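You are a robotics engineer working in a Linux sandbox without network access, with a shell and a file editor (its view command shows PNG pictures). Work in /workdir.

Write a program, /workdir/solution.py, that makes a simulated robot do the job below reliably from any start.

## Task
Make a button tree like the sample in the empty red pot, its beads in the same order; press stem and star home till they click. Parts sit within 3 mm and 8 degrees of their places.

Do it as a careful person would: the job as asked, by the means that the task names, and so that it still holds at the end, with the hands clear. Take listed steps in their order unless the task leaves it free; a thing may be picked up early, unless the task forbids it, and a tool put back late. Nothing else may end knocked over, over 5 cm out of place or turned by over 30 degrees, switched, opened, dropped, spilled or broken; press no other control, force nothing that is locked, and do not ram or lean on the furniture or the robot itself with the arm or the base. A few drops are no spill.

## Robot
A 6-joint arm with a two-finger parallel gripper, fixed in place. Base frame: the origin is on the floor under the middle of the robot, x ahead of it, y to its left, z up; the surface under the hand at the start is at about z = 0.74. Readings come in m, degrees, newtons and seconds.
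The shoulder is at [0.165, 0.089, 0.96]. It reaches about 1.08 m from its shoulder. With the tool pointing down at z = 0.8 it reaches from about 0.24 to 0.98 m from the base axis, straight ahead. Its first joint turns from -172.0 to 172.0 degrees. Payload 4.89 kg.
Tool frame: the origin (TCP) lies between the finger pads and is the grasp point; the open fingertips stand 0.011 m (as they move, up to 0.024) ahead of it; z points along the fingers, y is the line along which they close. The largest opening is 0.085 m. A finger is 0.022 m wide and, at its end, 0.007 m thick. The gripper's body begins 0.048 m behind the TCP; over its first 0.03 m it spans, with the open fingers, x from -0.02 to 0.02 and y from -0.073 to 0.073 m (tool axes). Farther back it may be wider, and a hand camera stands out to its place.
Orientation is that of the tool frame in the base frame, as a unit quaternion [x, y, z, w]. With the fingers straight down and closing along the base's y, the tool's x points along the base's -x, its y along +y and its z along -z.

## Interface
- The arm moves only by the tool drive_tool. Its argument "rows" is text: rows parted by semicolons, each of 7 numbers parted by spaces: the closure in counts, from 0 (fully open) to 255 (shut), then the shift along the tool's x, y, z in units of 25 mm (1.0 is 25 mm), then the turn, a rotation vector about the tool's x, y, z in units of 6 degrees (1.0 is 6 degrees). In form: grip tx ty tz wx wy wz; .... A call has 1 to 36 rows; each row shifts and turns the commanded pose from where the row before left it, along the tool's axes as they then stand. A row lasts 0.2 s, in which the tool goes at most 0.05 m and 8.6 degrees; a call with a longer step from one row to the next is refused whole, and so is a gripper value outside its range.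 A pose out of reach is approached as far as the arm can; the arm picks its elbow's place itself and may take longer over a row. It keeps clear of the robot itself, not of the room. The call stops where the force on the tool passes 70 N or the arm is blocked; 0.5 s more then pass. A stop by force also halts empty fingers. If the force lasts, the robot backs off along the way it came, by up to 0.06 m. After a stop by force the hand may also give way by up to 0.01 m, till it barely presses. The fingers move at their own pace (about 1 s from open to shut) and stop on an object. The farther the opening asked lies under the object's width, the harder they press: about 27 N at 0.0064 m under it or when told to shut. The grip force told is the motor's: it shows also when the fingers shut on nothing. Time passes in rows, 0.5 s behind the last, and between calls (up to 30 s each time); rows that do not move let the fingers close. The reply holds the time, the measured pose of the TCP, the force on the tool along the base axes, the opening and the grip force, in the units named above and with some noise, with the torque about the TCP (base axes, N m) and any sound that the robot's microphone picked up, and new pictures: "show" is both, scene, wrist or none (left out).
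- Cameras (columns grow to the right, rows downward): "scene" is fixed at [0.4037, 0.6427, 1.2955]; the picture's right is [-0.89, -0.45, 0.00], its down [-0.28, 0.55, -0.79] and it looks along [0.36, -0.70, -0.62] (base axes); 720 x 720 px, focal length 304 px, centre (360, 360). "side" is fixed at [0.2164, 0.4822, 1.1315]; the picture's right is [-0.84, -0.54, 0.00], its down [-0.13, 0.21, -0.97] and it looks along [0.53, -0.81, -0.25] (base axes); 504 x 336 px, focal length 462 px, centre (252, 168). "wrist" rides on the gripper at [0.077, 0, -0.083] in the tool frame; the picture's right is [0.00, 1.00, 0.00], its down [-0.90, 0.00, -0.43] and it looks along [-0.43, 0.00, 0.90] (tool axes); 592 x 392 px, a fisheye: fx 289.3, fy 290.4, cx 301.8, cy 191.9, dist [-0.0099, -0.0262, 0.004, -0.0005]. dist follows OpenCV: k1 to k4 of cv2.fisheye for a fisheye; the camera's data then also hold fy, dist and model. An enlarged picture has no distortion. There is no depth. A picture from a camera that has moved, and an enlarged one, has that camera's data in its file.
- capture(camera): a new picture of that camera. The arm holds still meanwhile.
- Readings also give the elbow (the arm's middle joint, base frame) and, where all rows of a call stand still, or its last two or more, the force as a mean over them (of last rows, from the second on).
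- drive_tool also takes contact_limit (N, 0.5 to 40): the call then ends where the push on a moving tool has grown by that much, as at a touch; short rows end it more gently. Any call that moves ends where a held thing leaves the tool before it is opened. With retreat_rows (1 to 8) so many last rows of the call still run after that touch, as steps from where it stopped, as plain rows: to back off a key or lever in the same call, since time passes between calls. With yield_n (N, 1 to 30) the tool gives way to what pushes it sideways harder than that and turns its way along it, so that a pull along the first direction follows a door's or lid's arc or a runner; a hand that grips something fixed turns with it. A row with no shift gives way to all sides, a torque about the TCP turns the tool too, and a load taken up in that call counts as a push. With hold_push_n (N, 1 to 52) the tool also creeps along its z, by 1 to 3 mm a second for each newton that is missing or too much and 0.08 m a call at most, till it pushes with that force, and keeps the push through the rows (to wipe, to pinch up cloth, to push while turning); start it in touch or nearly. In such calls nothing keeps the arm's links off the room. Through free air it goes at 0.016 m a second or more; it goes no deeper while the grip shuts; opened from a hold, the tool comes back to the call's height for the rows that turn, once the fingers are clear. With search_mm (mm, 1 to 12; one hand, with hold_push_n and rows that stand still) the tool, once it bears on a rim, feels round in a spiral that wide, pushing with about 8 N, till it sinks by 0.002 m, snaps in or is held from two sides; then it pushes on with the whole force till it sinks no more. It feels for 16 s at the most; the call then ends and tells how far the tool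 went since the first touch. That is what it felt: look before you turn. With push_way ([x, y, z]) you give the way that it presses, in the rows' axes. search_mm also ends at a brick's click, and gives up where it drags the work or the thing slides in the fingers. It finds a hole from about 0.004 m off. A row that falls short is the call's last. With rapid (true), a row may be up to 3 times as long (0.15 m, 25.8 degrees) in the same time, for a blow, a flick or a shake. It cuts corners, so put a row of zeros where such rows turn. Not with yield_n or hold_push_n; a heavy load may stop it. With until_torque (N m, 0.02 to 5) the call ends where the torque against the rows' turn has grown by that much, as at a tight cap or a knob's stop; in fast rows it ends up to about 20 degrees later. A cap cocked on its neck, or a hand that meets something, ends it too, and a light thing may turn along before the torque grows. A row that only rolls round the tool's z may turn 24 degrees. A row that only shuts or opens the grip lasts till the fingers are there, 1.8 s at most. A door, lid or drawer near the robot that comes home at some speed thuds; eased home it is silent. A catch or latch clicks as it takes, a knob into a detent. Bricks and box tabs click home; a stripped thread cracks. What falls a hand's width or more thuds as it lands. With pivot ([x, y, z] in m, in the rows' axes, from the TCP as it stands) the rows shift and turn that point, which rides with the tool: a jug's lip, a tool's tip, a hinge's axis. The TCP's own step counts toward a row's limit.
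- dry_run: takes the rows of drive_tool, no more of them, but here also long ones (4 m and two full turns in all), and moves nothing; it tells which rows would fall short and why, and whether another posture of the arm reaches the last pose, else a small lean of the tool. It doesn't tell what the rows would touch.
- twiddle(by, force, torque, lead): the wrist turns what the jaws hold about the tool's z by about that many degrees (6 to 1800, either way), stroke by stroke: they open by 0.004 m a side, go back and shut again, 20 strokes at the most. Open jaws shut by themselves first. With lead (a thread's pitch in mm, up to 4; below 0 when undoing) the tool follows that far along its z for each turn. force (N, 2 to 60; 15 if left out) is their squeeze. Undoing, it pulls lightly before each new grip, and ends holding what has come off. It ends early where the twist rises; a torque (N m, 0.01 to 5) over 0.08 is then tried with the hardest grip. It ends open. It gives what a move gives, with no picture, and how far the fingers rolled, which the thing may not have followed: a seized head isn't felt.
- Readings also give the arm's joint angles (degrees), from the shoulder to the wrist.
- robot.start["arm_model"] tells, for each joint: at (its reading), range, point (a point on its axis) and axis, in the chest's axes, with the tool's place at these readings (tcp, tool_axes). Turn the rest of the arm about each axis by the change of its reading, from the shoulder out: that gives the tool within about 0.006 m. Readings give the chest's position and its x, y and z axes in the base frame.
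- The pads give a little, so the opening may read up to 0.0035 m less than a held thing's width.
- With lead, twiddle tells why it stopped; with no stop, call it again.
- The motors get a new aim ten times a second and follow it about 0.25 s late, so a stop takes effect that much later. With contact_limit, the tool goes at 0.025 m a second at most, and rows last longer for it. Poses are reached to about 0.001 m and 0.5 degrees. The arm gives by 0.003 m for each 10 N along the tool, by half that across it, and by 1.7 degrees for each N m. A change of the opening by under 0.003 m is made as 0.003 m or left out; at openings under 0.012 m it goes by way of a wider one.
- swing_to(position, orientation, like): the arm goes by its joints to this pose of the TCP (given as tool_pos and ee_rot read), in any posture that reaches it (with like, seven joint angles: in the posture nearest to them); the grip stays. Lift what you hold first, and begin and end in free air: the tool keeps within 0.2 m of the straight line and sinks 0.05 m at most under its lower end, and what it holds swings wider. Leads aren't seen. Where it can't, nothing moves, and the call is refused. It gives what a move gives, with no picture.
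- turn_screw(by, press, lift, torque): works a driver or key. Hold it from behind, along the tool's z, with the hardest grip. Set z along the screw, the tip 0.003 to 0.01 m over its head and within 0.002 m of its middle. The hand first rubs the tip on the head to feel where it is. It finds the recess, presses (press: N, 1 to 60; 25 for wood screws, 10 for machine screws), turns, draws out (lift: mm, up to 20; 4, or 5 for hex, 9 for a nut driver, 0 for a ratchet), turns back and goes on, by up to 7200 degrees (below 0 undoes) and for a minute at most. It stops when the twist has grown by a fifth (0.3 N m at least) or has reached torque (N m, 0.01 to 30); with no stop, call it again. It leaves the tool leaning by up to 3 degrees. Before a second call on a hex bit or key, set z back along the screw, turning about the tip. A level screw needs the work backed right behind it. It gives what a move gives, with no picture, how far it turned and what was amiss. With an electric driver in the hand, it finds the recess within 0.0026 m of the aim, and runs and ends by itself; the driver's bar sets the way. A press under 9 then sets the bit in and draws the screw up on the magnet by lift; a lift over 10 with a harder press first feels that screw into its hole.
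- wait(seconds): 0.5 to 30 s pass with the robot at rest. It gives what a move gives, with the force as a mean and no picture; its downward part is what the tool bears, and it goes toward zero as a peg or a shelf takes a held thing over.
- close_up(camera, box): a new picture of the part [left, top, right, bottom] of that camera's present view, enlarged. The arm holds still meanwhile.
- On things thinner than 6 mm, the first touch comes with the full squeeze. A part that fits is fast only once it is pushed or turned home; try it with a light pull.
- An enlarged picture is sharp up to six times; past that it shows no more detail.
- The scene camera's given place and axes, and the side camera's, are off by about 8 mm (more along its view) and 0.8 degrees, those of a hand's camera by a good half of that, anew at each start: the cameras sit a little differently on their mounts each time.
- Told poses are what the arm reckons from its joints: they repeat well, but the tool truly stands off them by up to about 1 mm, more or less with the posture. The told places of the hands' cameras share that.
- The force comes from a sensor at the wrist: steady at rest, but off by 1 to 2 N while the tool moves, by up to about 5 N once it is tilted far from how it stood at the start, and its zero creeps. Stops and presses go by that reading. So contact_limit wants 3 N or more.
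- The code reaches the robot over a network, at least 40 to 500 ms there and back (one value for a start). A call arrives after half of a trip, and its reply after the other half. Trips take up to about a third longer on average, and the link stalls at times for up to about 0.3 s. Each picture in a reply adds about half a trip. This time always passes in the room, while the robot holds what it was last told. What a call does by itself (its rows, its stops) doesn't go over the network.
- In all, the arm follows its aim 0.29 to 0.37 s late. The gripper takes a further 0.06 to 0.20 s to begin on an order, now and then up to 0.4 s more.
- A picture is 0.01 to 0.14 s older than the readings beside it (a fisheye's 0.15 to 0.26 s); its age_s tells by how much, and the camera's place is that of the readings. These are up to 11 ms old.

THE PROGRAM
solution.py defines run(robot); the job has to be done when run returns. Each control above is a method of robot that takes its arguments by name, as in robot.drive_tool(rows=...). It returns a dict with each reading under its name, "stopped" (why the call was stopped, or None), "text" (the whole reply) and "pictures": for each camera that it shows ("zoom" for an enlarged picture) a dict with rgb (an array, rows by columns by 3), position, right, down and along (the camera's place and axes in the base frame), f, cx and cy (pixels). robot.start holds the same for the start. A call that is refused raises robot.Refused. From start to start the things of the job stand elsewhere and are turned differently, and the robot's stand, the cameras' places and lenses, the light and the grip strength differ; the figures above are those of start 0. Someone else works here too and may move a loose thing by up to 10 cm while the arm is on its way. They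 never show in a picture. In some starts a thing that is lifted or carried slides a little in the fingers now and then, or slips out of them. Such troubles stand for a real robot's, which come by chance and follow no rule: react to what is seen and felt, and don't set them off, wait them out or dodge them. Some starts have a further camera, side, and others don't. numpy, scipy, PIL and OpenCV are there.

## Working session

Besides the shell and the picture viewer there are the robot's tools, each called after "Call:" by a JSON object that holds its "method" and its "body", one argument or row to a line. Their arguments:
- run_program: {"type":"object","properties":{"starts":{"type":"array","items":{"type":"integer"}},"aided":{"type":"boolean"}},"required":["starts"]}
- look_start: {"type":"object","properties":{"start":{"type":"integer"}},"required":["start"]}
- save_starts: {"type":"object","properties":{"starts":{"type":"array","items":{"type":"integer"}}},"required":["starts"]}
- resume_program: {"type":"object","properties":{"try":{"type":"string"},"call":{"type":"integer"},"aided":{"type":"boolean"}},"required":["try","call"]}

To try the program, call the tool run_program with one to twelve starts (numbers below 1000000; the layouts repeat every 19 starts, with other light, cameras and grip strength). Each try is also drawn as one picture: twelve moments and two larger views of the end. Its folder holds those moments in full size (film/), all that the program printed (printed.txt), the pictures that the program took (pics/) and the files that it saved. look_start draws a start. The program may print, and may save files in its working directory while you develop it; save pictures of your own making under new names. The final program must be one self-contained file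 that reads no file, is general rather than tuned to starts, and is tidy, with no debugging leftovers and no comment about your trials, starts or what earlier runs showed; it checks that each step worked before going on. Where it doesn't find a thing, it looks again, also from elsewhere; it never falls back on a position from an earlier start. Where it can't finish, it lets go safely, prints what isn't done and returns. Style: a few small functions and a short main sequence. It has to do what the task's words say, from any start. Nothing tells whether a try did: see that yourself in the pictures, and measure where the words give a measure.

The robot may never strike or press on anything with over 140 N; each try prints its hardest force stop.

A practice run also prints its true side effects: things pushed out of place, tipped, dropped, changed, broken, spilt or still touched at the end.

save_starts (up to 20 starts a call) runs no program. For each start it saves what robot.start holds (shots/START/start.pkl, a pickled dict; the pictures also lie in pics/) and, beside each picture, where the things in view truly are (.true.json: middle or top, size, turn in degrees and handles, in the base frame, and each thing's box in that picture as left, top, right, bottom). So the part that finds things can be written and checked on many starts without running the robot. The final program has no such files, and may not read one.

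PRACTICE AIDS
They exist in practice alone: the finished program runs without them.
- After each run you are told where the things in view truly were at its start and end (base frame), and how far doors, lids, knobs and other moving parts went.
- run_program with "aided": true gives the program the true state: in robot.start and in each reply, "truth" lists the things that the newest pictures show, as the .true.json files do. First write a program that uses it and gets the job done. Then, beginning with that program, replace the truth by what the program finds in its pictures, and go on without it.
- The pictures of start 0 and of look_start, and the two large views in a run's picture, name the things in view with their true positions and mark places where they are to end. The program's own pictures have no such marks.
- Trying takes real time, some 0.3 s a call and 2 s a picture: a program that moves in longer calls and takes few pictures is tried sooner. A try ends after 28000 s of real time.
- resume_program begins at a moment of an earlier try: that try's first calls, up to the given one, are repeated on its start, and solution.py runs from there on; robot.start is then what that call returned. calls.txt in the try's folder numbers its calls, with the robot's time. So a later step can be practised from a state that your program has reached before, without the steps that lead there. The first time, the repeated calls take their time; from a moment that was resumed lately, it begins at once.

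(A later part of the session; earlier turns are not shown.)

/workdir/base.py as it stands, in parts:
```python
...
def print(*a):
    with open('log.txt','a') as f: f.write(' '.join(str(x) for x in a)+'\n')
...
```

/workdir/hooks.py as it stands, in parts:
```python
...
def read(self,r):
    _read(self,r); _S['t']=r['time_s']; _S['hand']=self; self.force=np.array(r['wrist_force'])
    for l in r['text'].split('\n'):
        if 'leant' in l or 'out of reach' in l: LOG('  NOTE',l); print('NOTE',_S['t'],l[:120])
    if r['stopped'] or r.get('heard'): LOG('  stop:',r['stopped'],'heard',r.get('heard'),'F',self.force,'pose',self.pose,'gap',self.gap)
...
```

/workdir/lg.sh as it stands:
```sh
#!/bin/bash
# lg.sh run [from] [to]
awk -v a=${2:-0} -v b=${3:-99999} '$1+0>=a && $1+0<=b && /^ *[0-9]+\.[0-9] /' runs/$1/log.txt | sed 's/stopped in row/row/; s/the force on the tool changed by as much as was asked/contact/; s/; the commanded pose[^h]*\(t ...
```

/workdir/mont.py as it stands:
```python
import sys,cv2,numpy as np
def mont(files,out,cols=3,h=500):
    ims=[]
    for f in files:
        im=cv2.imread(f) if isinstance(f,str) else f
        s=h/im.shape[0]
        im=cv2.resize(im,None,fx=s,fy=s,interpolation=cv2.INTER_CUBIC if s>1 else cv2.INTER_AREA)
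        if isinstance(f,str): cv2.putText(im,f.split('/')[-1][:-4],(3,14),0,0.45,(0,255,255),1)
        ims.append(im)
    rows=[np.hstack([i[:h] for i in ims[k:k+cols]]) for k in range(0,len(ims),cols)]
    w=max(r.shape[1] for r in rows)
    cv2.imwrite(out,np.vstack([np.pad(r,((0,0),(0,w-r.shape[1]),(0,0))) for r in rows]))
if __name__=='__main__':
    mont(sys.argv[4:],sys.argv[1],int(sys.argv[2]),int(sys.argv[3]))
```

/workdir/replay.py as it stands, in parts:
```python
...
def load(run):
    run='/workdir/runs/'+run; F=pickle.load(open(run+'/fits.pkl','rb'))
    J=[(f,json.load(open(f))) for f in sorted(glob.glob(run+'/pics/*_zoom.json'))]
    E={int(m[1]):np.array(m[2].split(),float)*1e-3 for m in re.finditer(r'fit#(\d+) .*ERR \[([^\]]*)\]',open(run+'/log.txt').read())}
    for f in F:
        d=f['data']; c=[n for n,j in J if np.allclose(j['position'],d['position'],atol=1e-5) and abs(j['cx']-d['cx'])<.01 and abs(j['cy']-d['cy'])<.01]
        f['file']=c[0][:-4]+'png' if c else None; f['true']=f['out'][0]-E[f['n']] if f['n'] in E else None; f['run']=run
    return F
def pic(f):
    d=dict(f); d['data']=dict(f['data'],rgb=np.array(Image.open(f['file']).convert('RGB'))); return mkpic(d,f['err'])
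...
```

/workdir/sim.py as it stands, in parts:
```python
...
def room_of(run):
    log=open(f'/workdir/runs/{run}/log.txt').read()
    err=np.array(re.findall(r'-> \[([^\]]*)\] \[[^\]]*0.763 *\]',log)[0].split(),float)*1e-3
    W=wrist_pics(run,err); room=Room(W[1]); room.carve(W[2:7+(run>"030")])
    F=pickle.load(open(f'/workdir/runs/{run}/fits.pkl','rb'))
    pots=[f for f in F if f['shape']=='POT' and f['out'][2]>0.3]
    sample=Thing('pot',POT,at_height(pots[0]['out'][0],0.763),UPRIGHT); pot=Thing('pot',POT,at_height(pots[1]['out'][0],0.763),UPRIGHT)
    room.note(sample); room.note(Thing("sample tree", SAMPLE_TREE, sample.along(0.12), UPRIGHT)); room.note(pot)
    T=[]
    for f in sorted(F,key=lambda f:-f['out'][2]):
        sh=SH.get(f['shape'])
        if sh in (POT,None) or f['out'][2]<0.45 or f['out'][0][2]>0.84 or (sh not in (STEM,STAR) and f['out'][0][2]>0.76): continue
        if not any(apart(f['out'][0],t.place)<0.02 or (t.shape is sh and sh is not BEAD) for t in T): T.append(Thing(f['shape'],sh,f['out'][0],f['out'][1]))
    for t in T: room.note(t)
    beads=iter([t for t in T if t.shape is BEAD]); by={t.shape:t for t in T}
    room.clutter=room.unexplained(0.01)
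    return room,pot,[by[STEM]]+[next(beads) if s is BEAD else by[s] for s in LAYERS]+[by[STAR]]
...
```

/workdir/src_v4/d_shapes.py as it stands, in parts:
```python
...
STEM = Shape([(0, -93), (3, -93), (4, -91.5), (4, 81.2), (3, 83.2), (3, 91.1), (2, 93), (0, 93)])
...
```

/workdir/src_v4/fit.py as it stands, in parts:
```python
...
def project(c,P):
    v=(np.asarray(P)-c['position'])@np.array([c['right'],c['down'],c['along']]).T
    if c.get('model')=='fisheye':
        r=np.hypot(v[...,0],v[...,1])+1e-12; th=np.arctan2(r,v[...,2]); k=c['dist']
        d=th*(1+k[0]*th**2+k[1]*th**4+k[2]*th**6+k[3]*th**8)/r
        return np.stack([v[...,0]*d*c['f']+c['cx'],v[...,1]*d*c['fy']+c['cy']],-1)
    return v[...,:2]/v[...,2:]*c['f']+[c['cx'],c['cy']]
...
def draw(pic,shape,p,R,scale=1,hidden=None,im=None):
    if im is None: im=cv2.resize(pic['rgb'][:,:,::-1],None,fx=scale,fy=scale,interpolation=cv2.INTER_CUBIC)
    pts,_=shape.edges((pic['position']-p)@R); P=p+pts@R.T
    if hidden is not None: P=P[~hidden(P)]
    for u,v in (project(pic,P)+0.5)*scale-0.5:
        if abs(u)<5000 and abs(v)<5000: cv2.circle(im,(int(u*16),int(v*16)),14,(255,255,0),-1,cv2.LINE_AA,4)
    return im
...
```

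```bash
cd /workdir; tail -5 runs/032_start101/log.txt | cut -c1-200; cat runs/032_start101/printed.txt | tail; ls runs/032_start101 | grep -v fit; free -m; for s in 103 10 3; do echo == $s; T=$(grep -m1 find_stem_in_pot runs/032_start$s/log.txt | awk '{print $1}');  ./lg.sh 032_start$s $T 600 | cut -c1-150 | awk '!/fit#.*(STAR|POT)/' | grep -v "lower \[\|foot off\|!!! [ps]\|look_at_top\|start_on" | grep -v " go \[" | head -26; done
```

```text
 244.2 find_fallen_stem call 102
 244.2 look_round [ 0.6338 -0.2063  0.7425] call 102
 244.2 go [  0.5895  -0.1296   0.9612 -60.      20.    ] call 102
 261.5 go [  0.6866  -0.2063   0.9724   0.     -15.    ] call 104
 266.2 go [ 0.5895 -0.2829  0.9612 60.     20.    ] call 106
Once more: the stem slipped out.
calls.txt
film
film.png
log.txt
pics
printed.txt
solution.py
               total        used        free      shared  buff/cache   available
Mem:            3984         325        3623          13         262        3659
Swap:              0           0           0
== 103
 218.8 -> [ 0.2905 -0.402 ] [1.0915 0.604 ] [ 0.7409 -0.2025 0.74 ]
 218.8 find_stem_in_pot ('pot', ([ 0.8307, -0.0026, 0.763 ])) call 94
 223.1 fit#83 STEM m=0.16 at [0.8264 0.0012 0.8765] moved [-4.4 3.8 5.5] ax [-2.7 2.3] ERR [127.4 3.2 132.5] tilt 90
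 231.4 fit#90 STEM m=0.16 at [ 0.7479 -0.1464 0.839 ] moved [ 0.8 -3.7 0. ] ax [0. 0.] ERR [ 48.9 -144.4 95. ] tilt 90
 234.7 fit#91 STEM m=0.06 at [ 0.8457 -0.1749 0.839 ] moved [-0.5 -0.5 0. ] ax [0. 0.] ERR [ 146.7 -172.9 95. ] tilt 90
 234.7 find_fallen_stem call 102
 234.7 look_round [ 0.6987 -0.0038 0.755 ] call 102
 280.7 fit#92 STEM m=0.68 at [ 0.699 -0.0029 0.7434] moved [-2.3 0.9 2.1] ax [-57.3 1.1] ERR [-0. -0.9 -0.6] tilt 90
 280.7 fit#93 STEM m=0.54 at [ 0.699 -0.0028 0.7429] moved [-2.2 0.9 1.7] ax [57.3 -1. ] ERR [ 0. -0.8 -1.1] tilt 90
 286.4 fit#94 STEM m=0.68 at [ 0.6988 -0.0034 0.7442] moved [-0.2 -0.5 0.8] ax [-57.3 1. ] ERR [-0.2 -1.4 0.2] tilt 90
 293.8 fit#95 STEM m=0.53 at [ 0.6988 -0.003 0.7442] moved [0. 0.3 0. ] ax [-57.3 1. ] ERR [-0.2 -1. 0.2] tilt 90
 303.8 put_on ('stem', ([ 0.6988, -0.003 , 0.7442])) call 119
 313.8 fit#97 STEM m=0.09 at [ 0.8316 -0.0042 0.9046] moved [ 0.2 -0.7 0. ] ax [0. 1.3] ERR [ 3.6 -18.2 -2.4] tilt 15
 313.8 put_on ('stem', ([ 0.6988, -0.003 , 0.7442])) call 123
 322.9 fit#99 STEM m=0.10 at [ 0.8314 -0.0041 0.9039] moved [ 1.2 -1. -0.3] ax [-0. 1.5] ERR [ 4.4 -19.1 -2.1] tilt 16
 322.9 put_on ('stem', ([ 0.6988, -0.003 , 0.7442])) call 127
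 332.0 fit#101 STEM m=0.08 at [ 0.8315 -0.0038 0.9031] moved [ 0.2 -1.3 -0.3] ax [-0.1 1.4] ERR [ 3.5 -18.8 -2.9] tilt 16
 332.0 put_on ('stem', ([ 0.6988, -0.003 , 0.7442])) call 131
 341.1 fit#103 STEM m=0.08 at [ 0.8314 -0.0035 0.9032] moved [-0. -2.3 -0.8] ax [-0.2 1.6] ERR [ 3.4 -19.5 -2.8] tilt 16
 341.1 put_on ('stem', ([ 0.6988, -0.003 , 0.7442])) call 135
 350.2 fit#105 STEM m=0.09 at [ 0.8311 -0.0039 0.904 ] moved [ 0.8 -1.4 -0.4] ax [0. 1.3] ERR [ 4.1 -18.9 -2. ] tilt 16
 350.2 put_on ('stem', ([ 0.6988, -0.003 , 0.7442])) call 139
 359.4 fit#107 STEM m=0.08 at [ 0.8314 -0.0041 0.9038] moved [ 0.3 -1.3 -0.4] ax [-0.1 1.4] ERR [ 3.4 -19.1 -2.2] tilt 16
 359.4 put_on ('stem', ([ 0.6988, -0.003 , 0.7442])) call 143
 368.5 fit#109 STEM m=0.08 at [ 0.8316 -0.004 0.9043] moved [ 0.1 -1.2 -0.2] ax [-0. 1.3] ERR [ 3.6 -19. -2.7] tilt 16
 368.5 put_on ('stem', ([ 0.6988, -0.003 , 0.7442])) call 147
== 10
 233.3 -> [ 0.338 -0.497] [1.139 0.604] [ 0.84 -0.2087 0.74 ]
 233.3 find_stem_in_pot ('pot', ([ 0.8381, -0.2083, 0.763 ])) call 96
 237.7 fit#90 STEM m=0.18 at [ 0.8464 -0.2017 0.8749] moved [8.3 6.6 3.9] ax [5.1 4.1] ERR [ -2.6 -78.7 99.9] tilt 110
 246.7 fit#97 STEM m=0.12 at [ 0.6504 -0.4076 0.839 ] moved [5.3 0.2 0. ] ax [0. 0.] ERR [-198.6 -284.6 64. ] tilt 110
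 250.4 fit#98 STEM m=0.02 at [ 0.7479 -0.4003 0.839 ] moved [-0.9 -0.2 0. ] ax [0. 0.] ERR [-101.1 -277.3 64. ] tilt 110
 250.4 find_fallen_stem call 104
 250.4 look_round [ 0.8475 -0.1025 0.7675] call 104
 287.1 fit#99 STEM m=0.51 at [ 0.8485 -0.1238 0.772 ] moved [1. 2.5 0.8] ax [ -4.4 -53.6] ERR [-0.5 -0.8 -3. ] tilt 110
 287.1 fit#100 STEM m=0.61 at [ 0.8487 -0.1241 0.7704] moved [ 1.2 2.2 -0.9] ax [ 4.2 54.2] ERR [-0.3 -1.1 -4.6] tilt 110
 291.4 fit#101 STEM m=0.62 at [ 0.849 -0.1233 0.7728] moved [0.3 0.8 2.5] ax [ 4. 53.6] ERR [ 0. -0.3 -2.2] tilt 110
 304.5 fit#102 STEM m=0.52 at [ 0.8482 -0.1232 0.7728] moved [-0.8 0.1 0. ] ax [ 4. 53.6] ERR [-0.8 -0.2 -2.2] tilt 110
 315.5 put_on ('stem', ([ 0.8482, -0.1232, 0.7728])) call 121
 325.6 fit#104 STEM m=0.63 at [ 0.8398 -0.2084 0.9041] moved [ 2.3 -0.3 0.6] ax [-1.7 -0.4] ERR [ 2.8 -0.4 -0.9] tilt 0
 332.7 stop: row 8: contact heard None F [0.5 2.9 5.7] pose [ 0.821 -0.2109 0.9456 9.9371 63.734 ] gap 0.0076
 339.4 stop: row 8: contact heard None F [0.4 2.9 5.4] pose [ 0.8237 -0.2099 0.9456 9.9371 63.734 ] gap 0.0076
 345.9 stop: row 8: contact heard None F [0.6 2.9 5.4] pose [ 0.8187 -0.2105 0.9454 9.9371 63.734 ] gap 0.0076
 352.6 stop: row 7: contact heard None F [0.4 2.8 5.4] pose [ 0.8208 -0.2083 0.9455 9.9371 63.734 ] gap 0.0076
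 359.2 stop: row 8: contact heard None F [0.4 3.5 5.4] pose [ 0.8205 -0.2126 0.9455 9.9952 63.9966] gap 0.0076
 366.0 stop: row 8: contact heard None F [0.2 2.8 5.3] pose [ 0.8273 -0.2106 0.9454 10.0225 63.5108] gap 0.0076
 373.0 stop: row 8: contact heard None F [0.8 2.9 5.4] pose [ 0.8181 -0.2124 0.9456 10.0225 63.5108] gap 0.0076
 375.2 put_on ('stem', ([ 0.8482, -0.1232, 0.7728])) call 147
 383.9 fit#106 STEM m=0.57 at [ 0.8373 -0.2087 0.9048] moved [-1.2 -0.2 0.4] ax [ 1.1 -0.3] ERR [ 1.3 -0.7 -0.2] tilt 2
 390.9 stop: row 8: contact heard None F [0.3 1.9 5.3] pose [ 0.8217 -0.2075 0.9451 -0.1229 64.8372] gap 0.0076
 400.0 press_home call 157
 401.9 stop: row 6: contact heard None F [0.3 2.8 5. ] pose [ 0.8235 -0.2078 0.9287 -0.0611 64.5208] gap 0.0076
 405.9 stop: row 16: contact heard snap F [1.3 2.8 5.2] pose [ 0.8226 -0.2077 0.9209 -0.1229 64.8372] gap 0.0076
== 3
 238.1 -> [ 0.2405 -0.4995] [1.0415 0.604 ] [ 0.7259 -0.1425 0.74 ]
 238.1 find_stem_in_pot ('pot', ([ 0.4394, -0.0607, 0.763 ])) call 100
 243.3 fit#90 STEM m=0.62 at [ 0.4442 -0.0659 0.8744] moved [ 4.9 -5.2 3.4] ax [ 3. -3.2] ERR [-1.8 -2.9 3.4] tilt 6
 249.1 fit#91 STEM m=0.53 at [ 0.4461 -0.0654 0.8744] moved [1.9 0.5 0. ] ax [ 3.1 -3.1] ERR [ 0.1 -2.4 3.4] tilt 6
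 259.7 put_on ('stem', ([ 0.4461, -0.0654, 0.8744])) call 109
 266.2 fit#93 STEM m=0.62 at [ 0.4407 -0.0608 0.9039] moved [ 1.9 -1.3 0.1] ax [-0.7 -0.4] ERR [ 1.7 -1.8 2.9] tilt 1
 272.1 stop: row 3: contact heard None F [0.7 0. 0.8] pose [ 0.4358 -0.0603 0.9631 0.3511 3.67 ] gap 0.0077
 279.9 stop: row 3: contact heard None F [0.7 0. 0.1] pose [ 0.4388 -0.0598 0.963 0.3511 3.67 ] gap 0.0077
 285.3 stop: row 4: contact heard None F [0.2 0. 0.5] pose [ 0.4338 -0.0607 0.9631 0.2365 3.6698] gap 0.0077
 290.8 stop: row 4: contact heard None F [0.3 0. 0.3] pose [ 0.4366 -0.0563 0.963 0.34 3.4364] gap 0.0077
 296.2 stop: row 3: contact heard None F [ 0.3 -0.2 0.3] pose [ 0.4368 -0.0616 0.963 0.34 3.4364] gap 0.0077
 303.8 stop: row 14: contact heard None F [ 1. 0.4 -1.7] pose [ 0.4423 -0.0597 0.9522 0.34 3.4364] gap 0.0077
 303.8 press_home call 131
 305.6 stop: row 5: contact heard None F [0.6 0. 0.3] pose [ 0.4418 -0.0592 0.9473 0.3399 3.5508] gap 0.0077
 307.8 stop: row 7: contact heard None F [ 0.3 0.1 -0.5] pose [ 0.4422 -0.06 0.9459 0.3434 3.5512] gap 0.0077
 310.7 stop: row 11: contact heard None F [-0.3 -0.2 0. ] pose [ 0.4425 -0.0599 0.9444 0.229 3.5512] gap 0.0077
 314.8 lay_aside ('stem', ([ 0.4461, -0.0654, 0.8744])) call 135
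 314.8 set_down [ 0.659 -0.0568 0.8231 -150. -60. ] call 135
 333.8 !!! lay_aside Failed: the stem has to be taken anew
 333.8 sits_on ('stem', ([ 0.72, -0.02, 0.74])) -149.99386443426098 call 140
 338.8 fit#94 STEM m=0.03 at [ 0.4396 -0.0609 0.8549] moved [ 0.2 -0.4 -0.1] ax [0. 0.] ERR [-278.4 -38.9 110.9] tilt 90
 338.8 -> NOT ON
 338.8 sits_on ('stem', ([ 0.72, -0.02, 0.74])) -99.92331709940458 call 142
 343.4 fit#95 STEM m=0.01 at [ 0.4386 -0.0608 0.8553] moved [-0.8 -0.3 0.3] ax [0. 0.] ERR [-279.4 -38.8 111.3] tilt 90
 343.4 -> NOT ON
 349.3 find_again ('stem', ([ 0.72, -0.02, 0.74])) call 146
```

```bash
cd /workdir && ./lg.sh 032_start3 259 315 | cut -c1-150 | grep -v "stop:" | head -50; echo; grep -h -A8 "start_on" runs/02[79]_*/log.txt runs/031_start118/log.txt | grep -c . ; for r in runs/027_* runs/029_* runs/031_start118; do awk '/put_on \(.stem/{f=1} f&&/foot off/{printf "%s ", $0} /sits_on/{if(f){print ""; exit}}' $r/log.txt | sed 's/ *[0-9.]* *-> foot off//g; s/F \[[^]]*\]//g; s/  */ /g'; done; grep "gap" runs/032_start103/log.txt | head -3 | cut -c1-200
```

```text
 259.7 put_on ('stem', ([ 0.4461, -0.0654, 0.8744])) call 109
 259.7 start_on 0.0 call 109
 259.7 look_at_top 0.326 0.0 call 109
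 259.7 go [ 0.3918 -0.0607 1.0131 0. 10. ] call 109
 262.8 fit#92 POT m=0.73 at [ 0.4394 -0.0605 0.763 ] moved [0. 0.2 0. ] ax [0. 0.] ERR [ 0.4 -2.5 0. ] tilt 0
 262.8 go [ 0.4376 -0.0605 0.9851 0. 4.0927] call 111
 266.2 fit#93 STEM m=0.62 at [ 0.4407 -0.0608 0.9039] moved [ 1.9 -1.3 0.1] ax [-0.7 -0.4] ERR [ 1.7 -1.8 2.9] tilt 1
 268.6 lower [ 0.4394 -0.0605 0.789 ] 0.003 call 114
 270.7 -> foot off [-0.6 -0.1 0.1] F [0.5 0. 2. ]
 270.7 lower [ 0.4394 -0.0605 0.774 ] 0.001 call 115
 272.1 -> foot off [-0.3 -0.1 15.1] F [0.7 0. 0.8]
 274.1 lower [ 0.4419 -0.0605 0.789 ] 0.003 call 117
 278.4 -> foot off [0.4 0.2 0.6] F [0.6 0.4 0.3]
 278.4 lower [ 0.4419 -0.0605 0.774 ] 0.001 call 118
 279.9 -> foot off [ 0.2 0.4 15. ] F [0.7 0. 0.1]
 281.8 lower [ 0.4369 -0.0605 0.789 ] 0.003 call 120
 283.8 -> foot off [0.5 0.3 0.1] F [0.6 0. 1. ]
 283.8 lower [ 0.4369 -0.0605 0.774 ] 0.001 call 121
 285.3 -> foot off [ 0.2 -0.5 15.1] F [0.2 0. 0.5]
 287.2 lower [ 0.4394 -0.058 0.789 ] 0.003 call 123
 289.3 -> foot off [-0.2 0.3 -0. ] F [0.6 0.2 0. ]
 289.3 lower [ 0.4394 -0.058 0.774 ] 0.001 call 124
 290.8 -> foot off [-0.2 0.3 15. ] F [0.3 0. 0.3]
 292.7 lower [ 0.4394 -0.063 0.789 ] 0.003 call 126
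 294.8 -> foot off [ 0. -0.1 0.9] F [ 0.3 -0.4 0. ]
 294.8 lower [ 0.4394 -0.063 0.774 ] 0.001 call 127
 296.2 -> foot off [ 0. 0. 15.] F [ 0.3 -0.2 0.3]
 298.1 lower [ 0.4444 -0.0605 0.789 ] 0.003 call 129
 300.1 -> foot off [-0.5 -0.5 -0.3] F [ 0.4 0.3 -0.2]
 300.1 lower [ 0.4444 -0.0605 0.774 ] 0.001 call 130
 303.8 -> foot off [ 0.5 -0.6 4.2] F [ 1. 0.4 -1.7]
 303.8 press_home call 131
 303.8 lower [ 0.4449 -0.0611 0.767 ] 0.002 call 131
 305.6 -> foot off [-0.2 0.5 6.3] F [0.6 0. 0.3]
 305.6 lower [ 0.4449 -0.0611 0.746 ] 0.001 11 call 132
 307.8 -> foot off [ 0.2 0. 25.9] F [ 0.3 0.1 -0.5]
 307.8 lower [ 0.4449 -0.0611 0.746 ] 0.001 17 call 133
 310.7 -> foot off [ 0.5 0.2 24.4] F [-0.3 -0.2 0. ]
 314.8 lay_aside ('stem', ([ 0.4461, -0.0654, 0.8744])) call 135
 314.8 set_down [ 0.659 -0.0568 0.8231 -150. -60. ] call 135
 314.8 go [ 0.659 -0.0568 0.8581 -150. -60. ] call 135

1890
 [-0.5 0.3 -0. ] [-0.3 0.1 -0. ] [1.1 0.1 7.9] [ 0.5 0.5 15.4] 
 [0.1 0. 0.1] [0.1 0.4 0.5] [-0.2 0.3 2.4] [ 0.3 -0.1 15.6] 
 [ 0.3 -0.6 0. ] [ 0.5 0.7 -0.5] [0.1 0.6 2. ] [-0.1 -0.5 15.5] 
 [-0.1 0.2 0.3] [ 0.2 0.1 -0.6] [ 0.1 -0.1 1.6] [ 1. -0.3 14.2] 
 [ 0.3 -0.2 -0.6] [ 0.2 -0.2 0.8] [0. 0. 2.1] [ 0.8 1. 15.1] 
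 [-0.2 -0. -0.6] [ 0. -0.1 1. ] [0.4 0.2 2.4] [ 0.8 -0. 16.3] 
 [-0.2 -0.4 0.3] [-0.1 -0.4 -0. ] [ 0. -0.2 6.1] [ 0.8 -0.2 13.9] 
 [ 0.3 -0.2 0.9] [ 0. 0.1 -0.1] [0.4 0. 1. ] [ 1.6 -0.2 14.1] 
 [-0.1 -0.1 0.1] [-0.2 -0.2 2.2] [-0.3 -0. 0.5] [-0.4 -0.3 12. ] [ 0.4 -0. 0.4] [ 0.5 -0.2 12. ] [ 0.1 -0. 0.2] [ 0.2 -0. 11.9] [-0.4 -0.2 0.3] [-0.4 -0.2 12. ] [0.5 0.4 0.4] [ 0.6 0.4 12.1] [0.4 0.4 0.3] [ 0.6 0.4 12.1] [ 0.7 -0.4 0.4] [ 0.5 -0.1 1.3] [ 0.5 -0.4 2. ] [ 1.1 -0.7 15.6] 
 [-0.3 -0.1 -0.3] [0.5 0.2 2.4] [-0.3 0. -0.3] [0.3 0.5 2.5] [ 0.1 -0.1 -0.3] [ 0.1 -0.3 12.3] [-0. 0.2 0.4] [-0. 0.1 12.1] [0.2 0. 1.2] [-0.1 0.1 12.1] [-0.4 0.4 0.6] [1.6 0.4 2.3] [0.5 0.5 0.5] [-0.2 0. 12. ] [ 0.1 0.5 -0. ] [0.1 0.5 2.1] [-0.5 0.2 0.4] [-0.4 -0.1 12.1] [ 0.4 -0.5 -0.1] [ 0.2 -0.8 12. ] [-0. 0.3 0.5] [ 0.1 0.2 12.1] [0.9 0.1 0.4] [-0.5 -0.3 12.1] [0.1 0.3 0.1] [-0.2 0.5 11.8] [0.1 0.1 0.1] [-0. -0.1 12.3] [-0.1 0.4 0.6] [ 0.1 -0. 0.3] [ 0. -0.1 2.4] [ 0. -0.6 16.1] 
 [-0.3 -0.3 -0.4] [-0.6 -0.5 0. ] [0.5 0.2 2.1] [ 1.1 -0.4 15.9] 
 [-0.3 0.5 -0. ] [-0.1 0.4 -0. ] [ 0.2 -0.1 2.4] [ 0.5 -0.6 15.8] 
 [-0.1 0.8 -0.1] [-0.4 -1.1 -0.5] [0.1 0.2 2.5] [ 0.3 0.1 15.8] 
 [ 0.2 -0.3 -0.3] [-0.3 -0.2 -0.3] [ 0.5 -0.1 1.9] [ 0.8 0. 16. ] 
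 179.3   stop: None heard thud F [ 0.  -0.4 -0.1] pose [ 0.785  -0.0021  1.0123 -0.0296  9.8702] gap 0.0196
```

View /workdir/runs/032_start103/fit097.jpg

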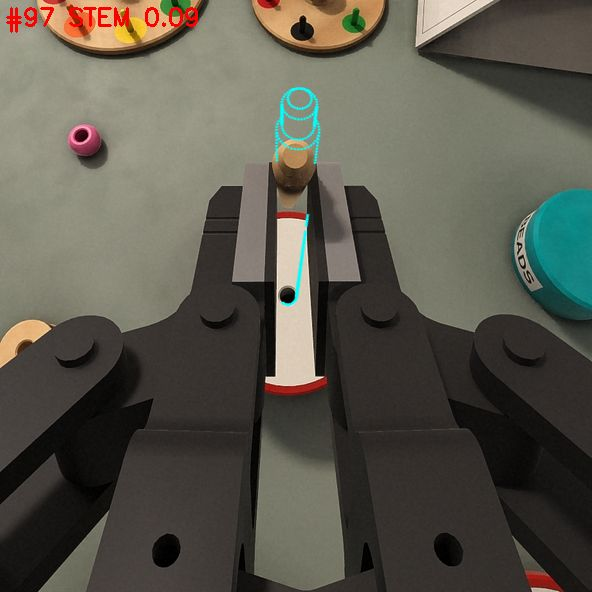

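```bash
cd /workdir && cat > /tmp/sf.py <<'EOF'
import sys; sys.path.insert(0,'/workdir')
from replay import *
ims=[]; 
for run in sys.argv[1:]:
    log=open(f'/workdir/runs/{run}/log.txt').read()
    for f in load(run):
        if f['shape']=='STEM' and f['place'][2]>0.89 and f['gap']<0.01:
            p=pic(f); pl,ax,m=f['out']; foot=pl-0.093*ax[:,2]
            nxt=re.findall(r'foot off \[([^\]]*)\]',log[log.index('fit#%d '%f['n']):].split('press_home')[0].split('put_on')[0])
            print(run,f['n'],'%.2f'%m,'moved foot',((foot-(f['place']-0.093*f['axes'][:,2]))*1e3@f['tool']).round(1),'probes',len(nxt)//2)
            u,v=p.project(foot).astype(int); a=p.rgb[:,:,::-1]; b=draw(p,STEM,pl,ax)
            im=np.vstack([cv2.resize(np.pad(x,((60,60),(60,60),(0,0)))[v:v+120,u+20:u+100],None,fx=2,fy=2,interpolation=cv2.INTER_CUBIC) for x in (a,b)])
            cv2.putText(im,'%s %d'%(run[1:3]+run[9:],len(nxt)//2),(2,14),0,0.5,(0,0,255),1); ims.append(im); break
while len(ims)%8: ims.append(ims[0]*0)
cv2.imwrite('/workdir/v/sf.png',np.vstack([np.hstack(ims[i:i+8]) for i in range(0,len(ims),8)]))
EOF
python3 /tmp/sf.py 032_start3 032_start10 029_start0 029_start5 029_start15 029_start7 031_start118 032_start100
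```

```text
032_start3 86 0.71 moved foot [-0.5 -1.1  0. ] probes 0
032_start10 104 0.63 moved foot [-2.7 -0.4  4.4] probes 7Traceback (most recent call last):
  File "/tmp/sf.py", line 12, in <module>
    im=np.vstack([cv2.resize(np.pad(x,((60,60),(60,60),(0,0)))[v:v+120,u+20:u+100],None,fx=2,fy=2,interpolation=cv2.INTER_CUBIC) for x in (a,b)])
                  ~~~~~~~~~~^^^^^^^^^^^^^^^^^^^^^^^^^^^^^^^^^^^^^^^^^^^^^^^^^^^^^^^^^^^^^^^^^^^^^^^^^^^^^^^^^^^^^^^^^^^^^^^^^^^^
cv2.error: OpenCV(4.12.0) /io/opencv/modules/imgproc/src/resize.cpp:4208: error: (-215:Assertion failed) !ssize.empty() in function 'resize'
```

View /workdir/v/sf.png

```text
The path /workdir/v/sf.png does not exist. Please provide a valid path.
```

```bash
cd /workdir && sed -i "s/if f\['shape'\]=='STEM' and/if f['shape']=='STEM' and (f['n']>90 or '032_start3'!=run) and/" /tmp/sf.py && python3 /tmp/sf.py 032_start3 029_start0 029_start5 029_start15 029_start7 029_start24 031_start118 032_start100 && python3 mont.py v/m.png 2 592 runs/032_start3/fit093.jpg runs/032_start10/fit104.jpg
```

```text
032_start3 93 0.62 moved foot [-2.8 -1.   0.1] probes 6
029_start0 86 0.64 moved foot [-0.7  0.6 -0. ] probes 7
029_start5 85 0.71 moved foot [-0.1  1.2  0. ] probes 1
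029_start15 80 0.71 moved foot [ 1.1  0.5 -0.2] probes 7
029_start7 84 0.69 moved foot [ 0.8 -1.2 -0.1] probes 1
029_start24 88 0.69 moved foot [-0.1 -0.1  0.1] probes 1
031_start118 88 0.71 moved foot [ 0.5 -0.1 -0. ] probes 1
032_start100 88 0.72 moved foot [ 0.4  1.4 -0. ] probes 0
```

View /workdir/v/sf.png

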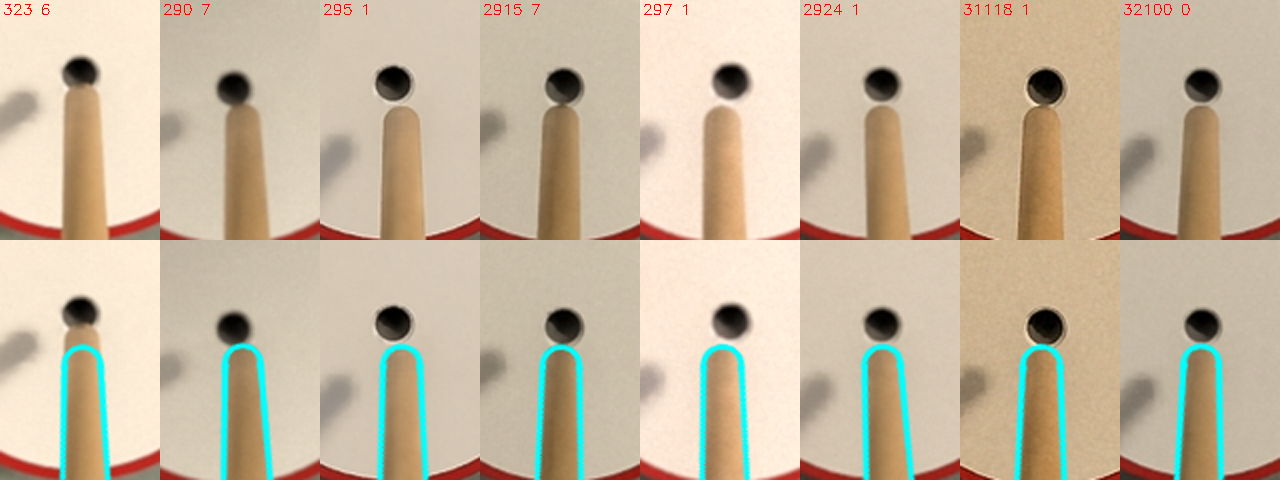

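View /workdir/v/m.png

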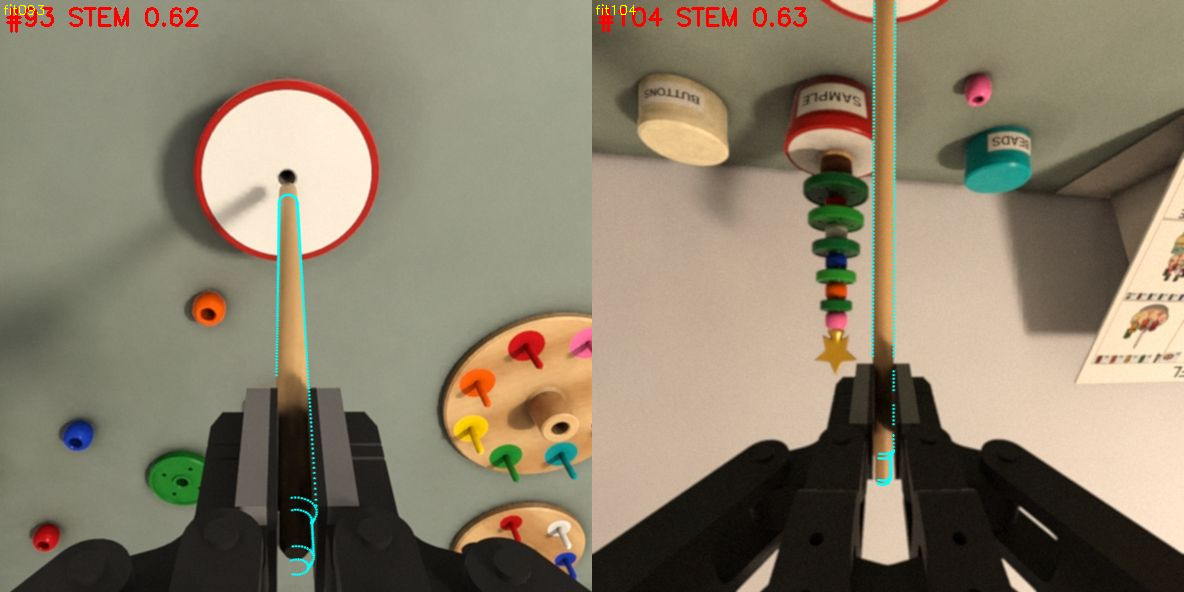

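```bash
cd /workdir && for r in 029_start0 029_start15; do echo == $r; awk '/put_on \(.stem/{f=1} f{print} /sits_on/{if(f){exit}}' runs/$r/log.txt | grep -v "start_on\|look_at\| go " | sed 's/stopped in row/row/; s/the force on the tool changed by as much as was asked.*heard/contact/; s/  */ /g' | cut -c1-140 | head -24; done; grep -n -A22 "^def start_on" runs/029_start0/solution.py
```

```text
== 029_start0
 187.6 put_on ('stem', array([ 0.7214, -0.3766, 0.839 ])) call 71
 192.2 fit#85 POT m=0.75 at [ 0.4591 -0.269 0.763 ] moved [ 0.3 -0. 0. ] ax [0. 0.] ERR [1.1 1. 0. ] tilt 0
 195.8 fit#86 STEM m=0.64 at [ 0.4593 -0.2673 0.9038] moved [0.3 0.8 0. ] ax [-0.3 -0.1] ERR [ 1.3 0.7 -0.2] tilt 0
 198.5 lower [ 0.4591 -0.269 0.789 ] 0.003 call 76
 200.6 -> foot off [-0.1 -0.1 0.1] F [ 0.1 -0.5 0.8]
 200.6 lower [ 0.4591 -0.269 0.774 ] 0.001 call 77
 205.4 -> foot off [-0.2 -0.2 2.2] F [-0.2 -0.4 3.2]
 207.9 lower [ 0.4616 -0.269 0.789 ] 0.003 call 79
 210.1 -> foot off [-0.3 -0. 0.5] F [-0.7 -0.4 0.8]
 210.1 lower [ 0.4616 -0.269 0.774 ] 0.001 call 80
 212.3 stop: row 7: contact None F [ 0.1 -0.2 0.3] pose [ 0.4609 -0.2687 0.9599 0.1149 -0.1149] gap 0.0079
 212.3 -> foot off [-0.4 -0.3 12. ] F [ 0.1 -0.2 0.3]
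 214.5 lower [ 0.4566 -0.269 0.789 ] 0.003 call 82
 216.6 -> foot off [ 0.4 -0. 0.4] F [-0.2 0.3 0.3]
 216.6 lower [ 0.4566 -0.269 0.774 ] 0.001 call 83
 218.8 stop: row 7: contact None F [-0.2 0.2 1. ] pose [ 0.4568 -0.2686 0.9599 0.1149 -0.1149] gap 0.0079
 218.8 -> foot off [ 0.5 -0.2 12. ] F [-0.2 0.2 1. ]
 221.0 lower [ 0.4591 -0.2665 0.789 ] 0.003 call 85
 223.1 -> foot off [ 0.1 -0. 0.2] F [-0.5 -0.7 0. ]
 223.1 lower [ 0.4591 -0.2665 0.774 ] 0.001 call 86
 225.3 stop: row 7: contact None F [-0.3 -0.2 0.4] pose [ 0.459 -0.2659 0.9598 0.1149 -0.1149] gap 0.0079
 225.3 -> foot off [ 0.2 -0. 11.9] F [-0.3 -0.2 0.4]
 227.4 lower [ 0.4591 -0.2715 0.789 ] 0.003 call 88
 229.6 -> foot off [-0.4 -0.2 0.3] F [-0.1 0.4 0.8]
== 029_start15
 193.9 put_on ('stem', array([ 0.6954, -0.391 , 0.839 ])) call 69
 198.6 fit#79 POT m=0.70 at [ 0.5497 -0.1346 0.763 ] moved [-0.3 -0. 0. ] ax [0. 0.] ERR [-1.3 0.4 0. ] tilt 0
 202.3 fit#80 STEM m=0.71 at [ 0.5486 -0.1344 0.9038] moved [-0.5 -0. -0. ] ax [0.6 0.2] ERR [-0.4 -0.4 -0.2] tilt 0
 205.1 lower [ 0.5497 -0.1346 0.789 ] 0.003 call 74
 207.3 -> foot off [-0.3 -0.1 -0.3] F [-1.3 -0.3 0.1]
 207.3 lower [ 0.5497 -0.1346 0.774 ] 0.001 call 75
 211.9 -> foot off [0.5 0.2 2.4] F [-0.7 0.2 1.7]
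 214.5 lower [ 0.5522 -0.1346 0.789 ] 0.003 call 77
 216.7 -> foot off [-0.3 0. -0.3] F [-0.3 0.1 0. ]
 216.7 lower [ 0.5522 -0.1346 0.774 ] 0.001 call 78
 221.3 -> foot off [0.3 0.5 2.5] F [-0.5 0.1 2.8]
 224.0 lower [ 0.5472 -0.1346 0.789 ] 0.003 call 80
 226.1 -> foot off [ 0.1 -0.1 -0.3] F [-0.5 0.5 0. ]
 226.1 lower [ 0.5472 -0.1346 0.774 ] 0.001 call 81
 228.2 stop: row 6: contact None F [-0.5 0.1 0.6] pose [ 0.5409 -0.1349 0.9633 0.1135 15.5148] gap 0.008
 228.2 -> foot off [ 0.1 -0.3 12.3] F [-0.5 0.1 0.6]
 230.4 lower [ 0.5497 -0.1321 0.789 ] 0.003 call 83
 232.6 -> foot off [-0. 0.2 0.4] F [-0.7 0. 0.2]
 232.6 lower [ 0.5497 -0.1321 0.774 ] 0.001 call 84
 234.8 stop: row 7: contact None F [-0.4 -0.1 0.5] pose [ 0.5433 -0.132 0.9631 0.1135 15.5148] gap 0.008
 234.8 -> foot off [-0. 0.1 12.1] F [-0.4 -0.1 0.5]
 237.0 lower [ 0.5497 -0.1371 0.789 ] 0.003 call 86
 239.2 -> foot off [0.2 0. 1.2] F [-0.5 -0.5 -0.2]
 239.2 lower [ 0.5497 -0.1371 0.774 ] 0.001 call 87
1103:def start_on(hand, room, tree, yaw):
1104-    """Lines the load up with the tree's top and feels it on, a few millimetres deep."""
1105-    look_at_top(hand, room, tree, 0.14 + 2 * hand.load.shape.half, yaw)
1106-    top, depth = top_of(tree), 0.005 if hand.load.shape is STAR else 0.012
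1107-    go(hand, room, holding_at(hand, top + HOVER, yaw))
1108-    if not measure_load(hand) or (hand.axes @ hand.load.axes)[2, 2] < 0.9:
1109-        raise Failed(f"the {hand.load.name} does not sit as expected in the fingers")
1110-    hand.follow(holding_at(hand, top + 0.01 * UP, yaw), stride=0.012)
1111-    for offset in FEEL_ROUND @ heading(yaw + np.array([0, 90])):
1112-        lower(hand, top + offset + 0.003 * UP, 0.003)
1113-        lower(hand, top + offset - depth * UP, 0.001)
1114-        if foot_of_load(hand)[2] < top[2] - depth + 0.002:
1115-            return
1116-        hand.shift((top[2] + 0.01 - foot_of_load(hand)[2]) * UP, stride=0.004)
1117-    raise Failed(f"the {hand.load.name} does not go on")
1118-
1119-
1120-def press_home(hand, tree):
1121-    """Presses the held stem or star straight down till it clicks."""
1122-    shape, clicks = hand.load.shape, hand.clicks
1123-    home = at_height(tree[0].place if shape is STAR else foot_of_load(hand), seat_of(tree, shape) - shape.half)
1124-    lower(hand, home + 0.005 * UP, 0.002)
1125-    for limit in (PRESS[shape], PRESS[shape] + 6):
```

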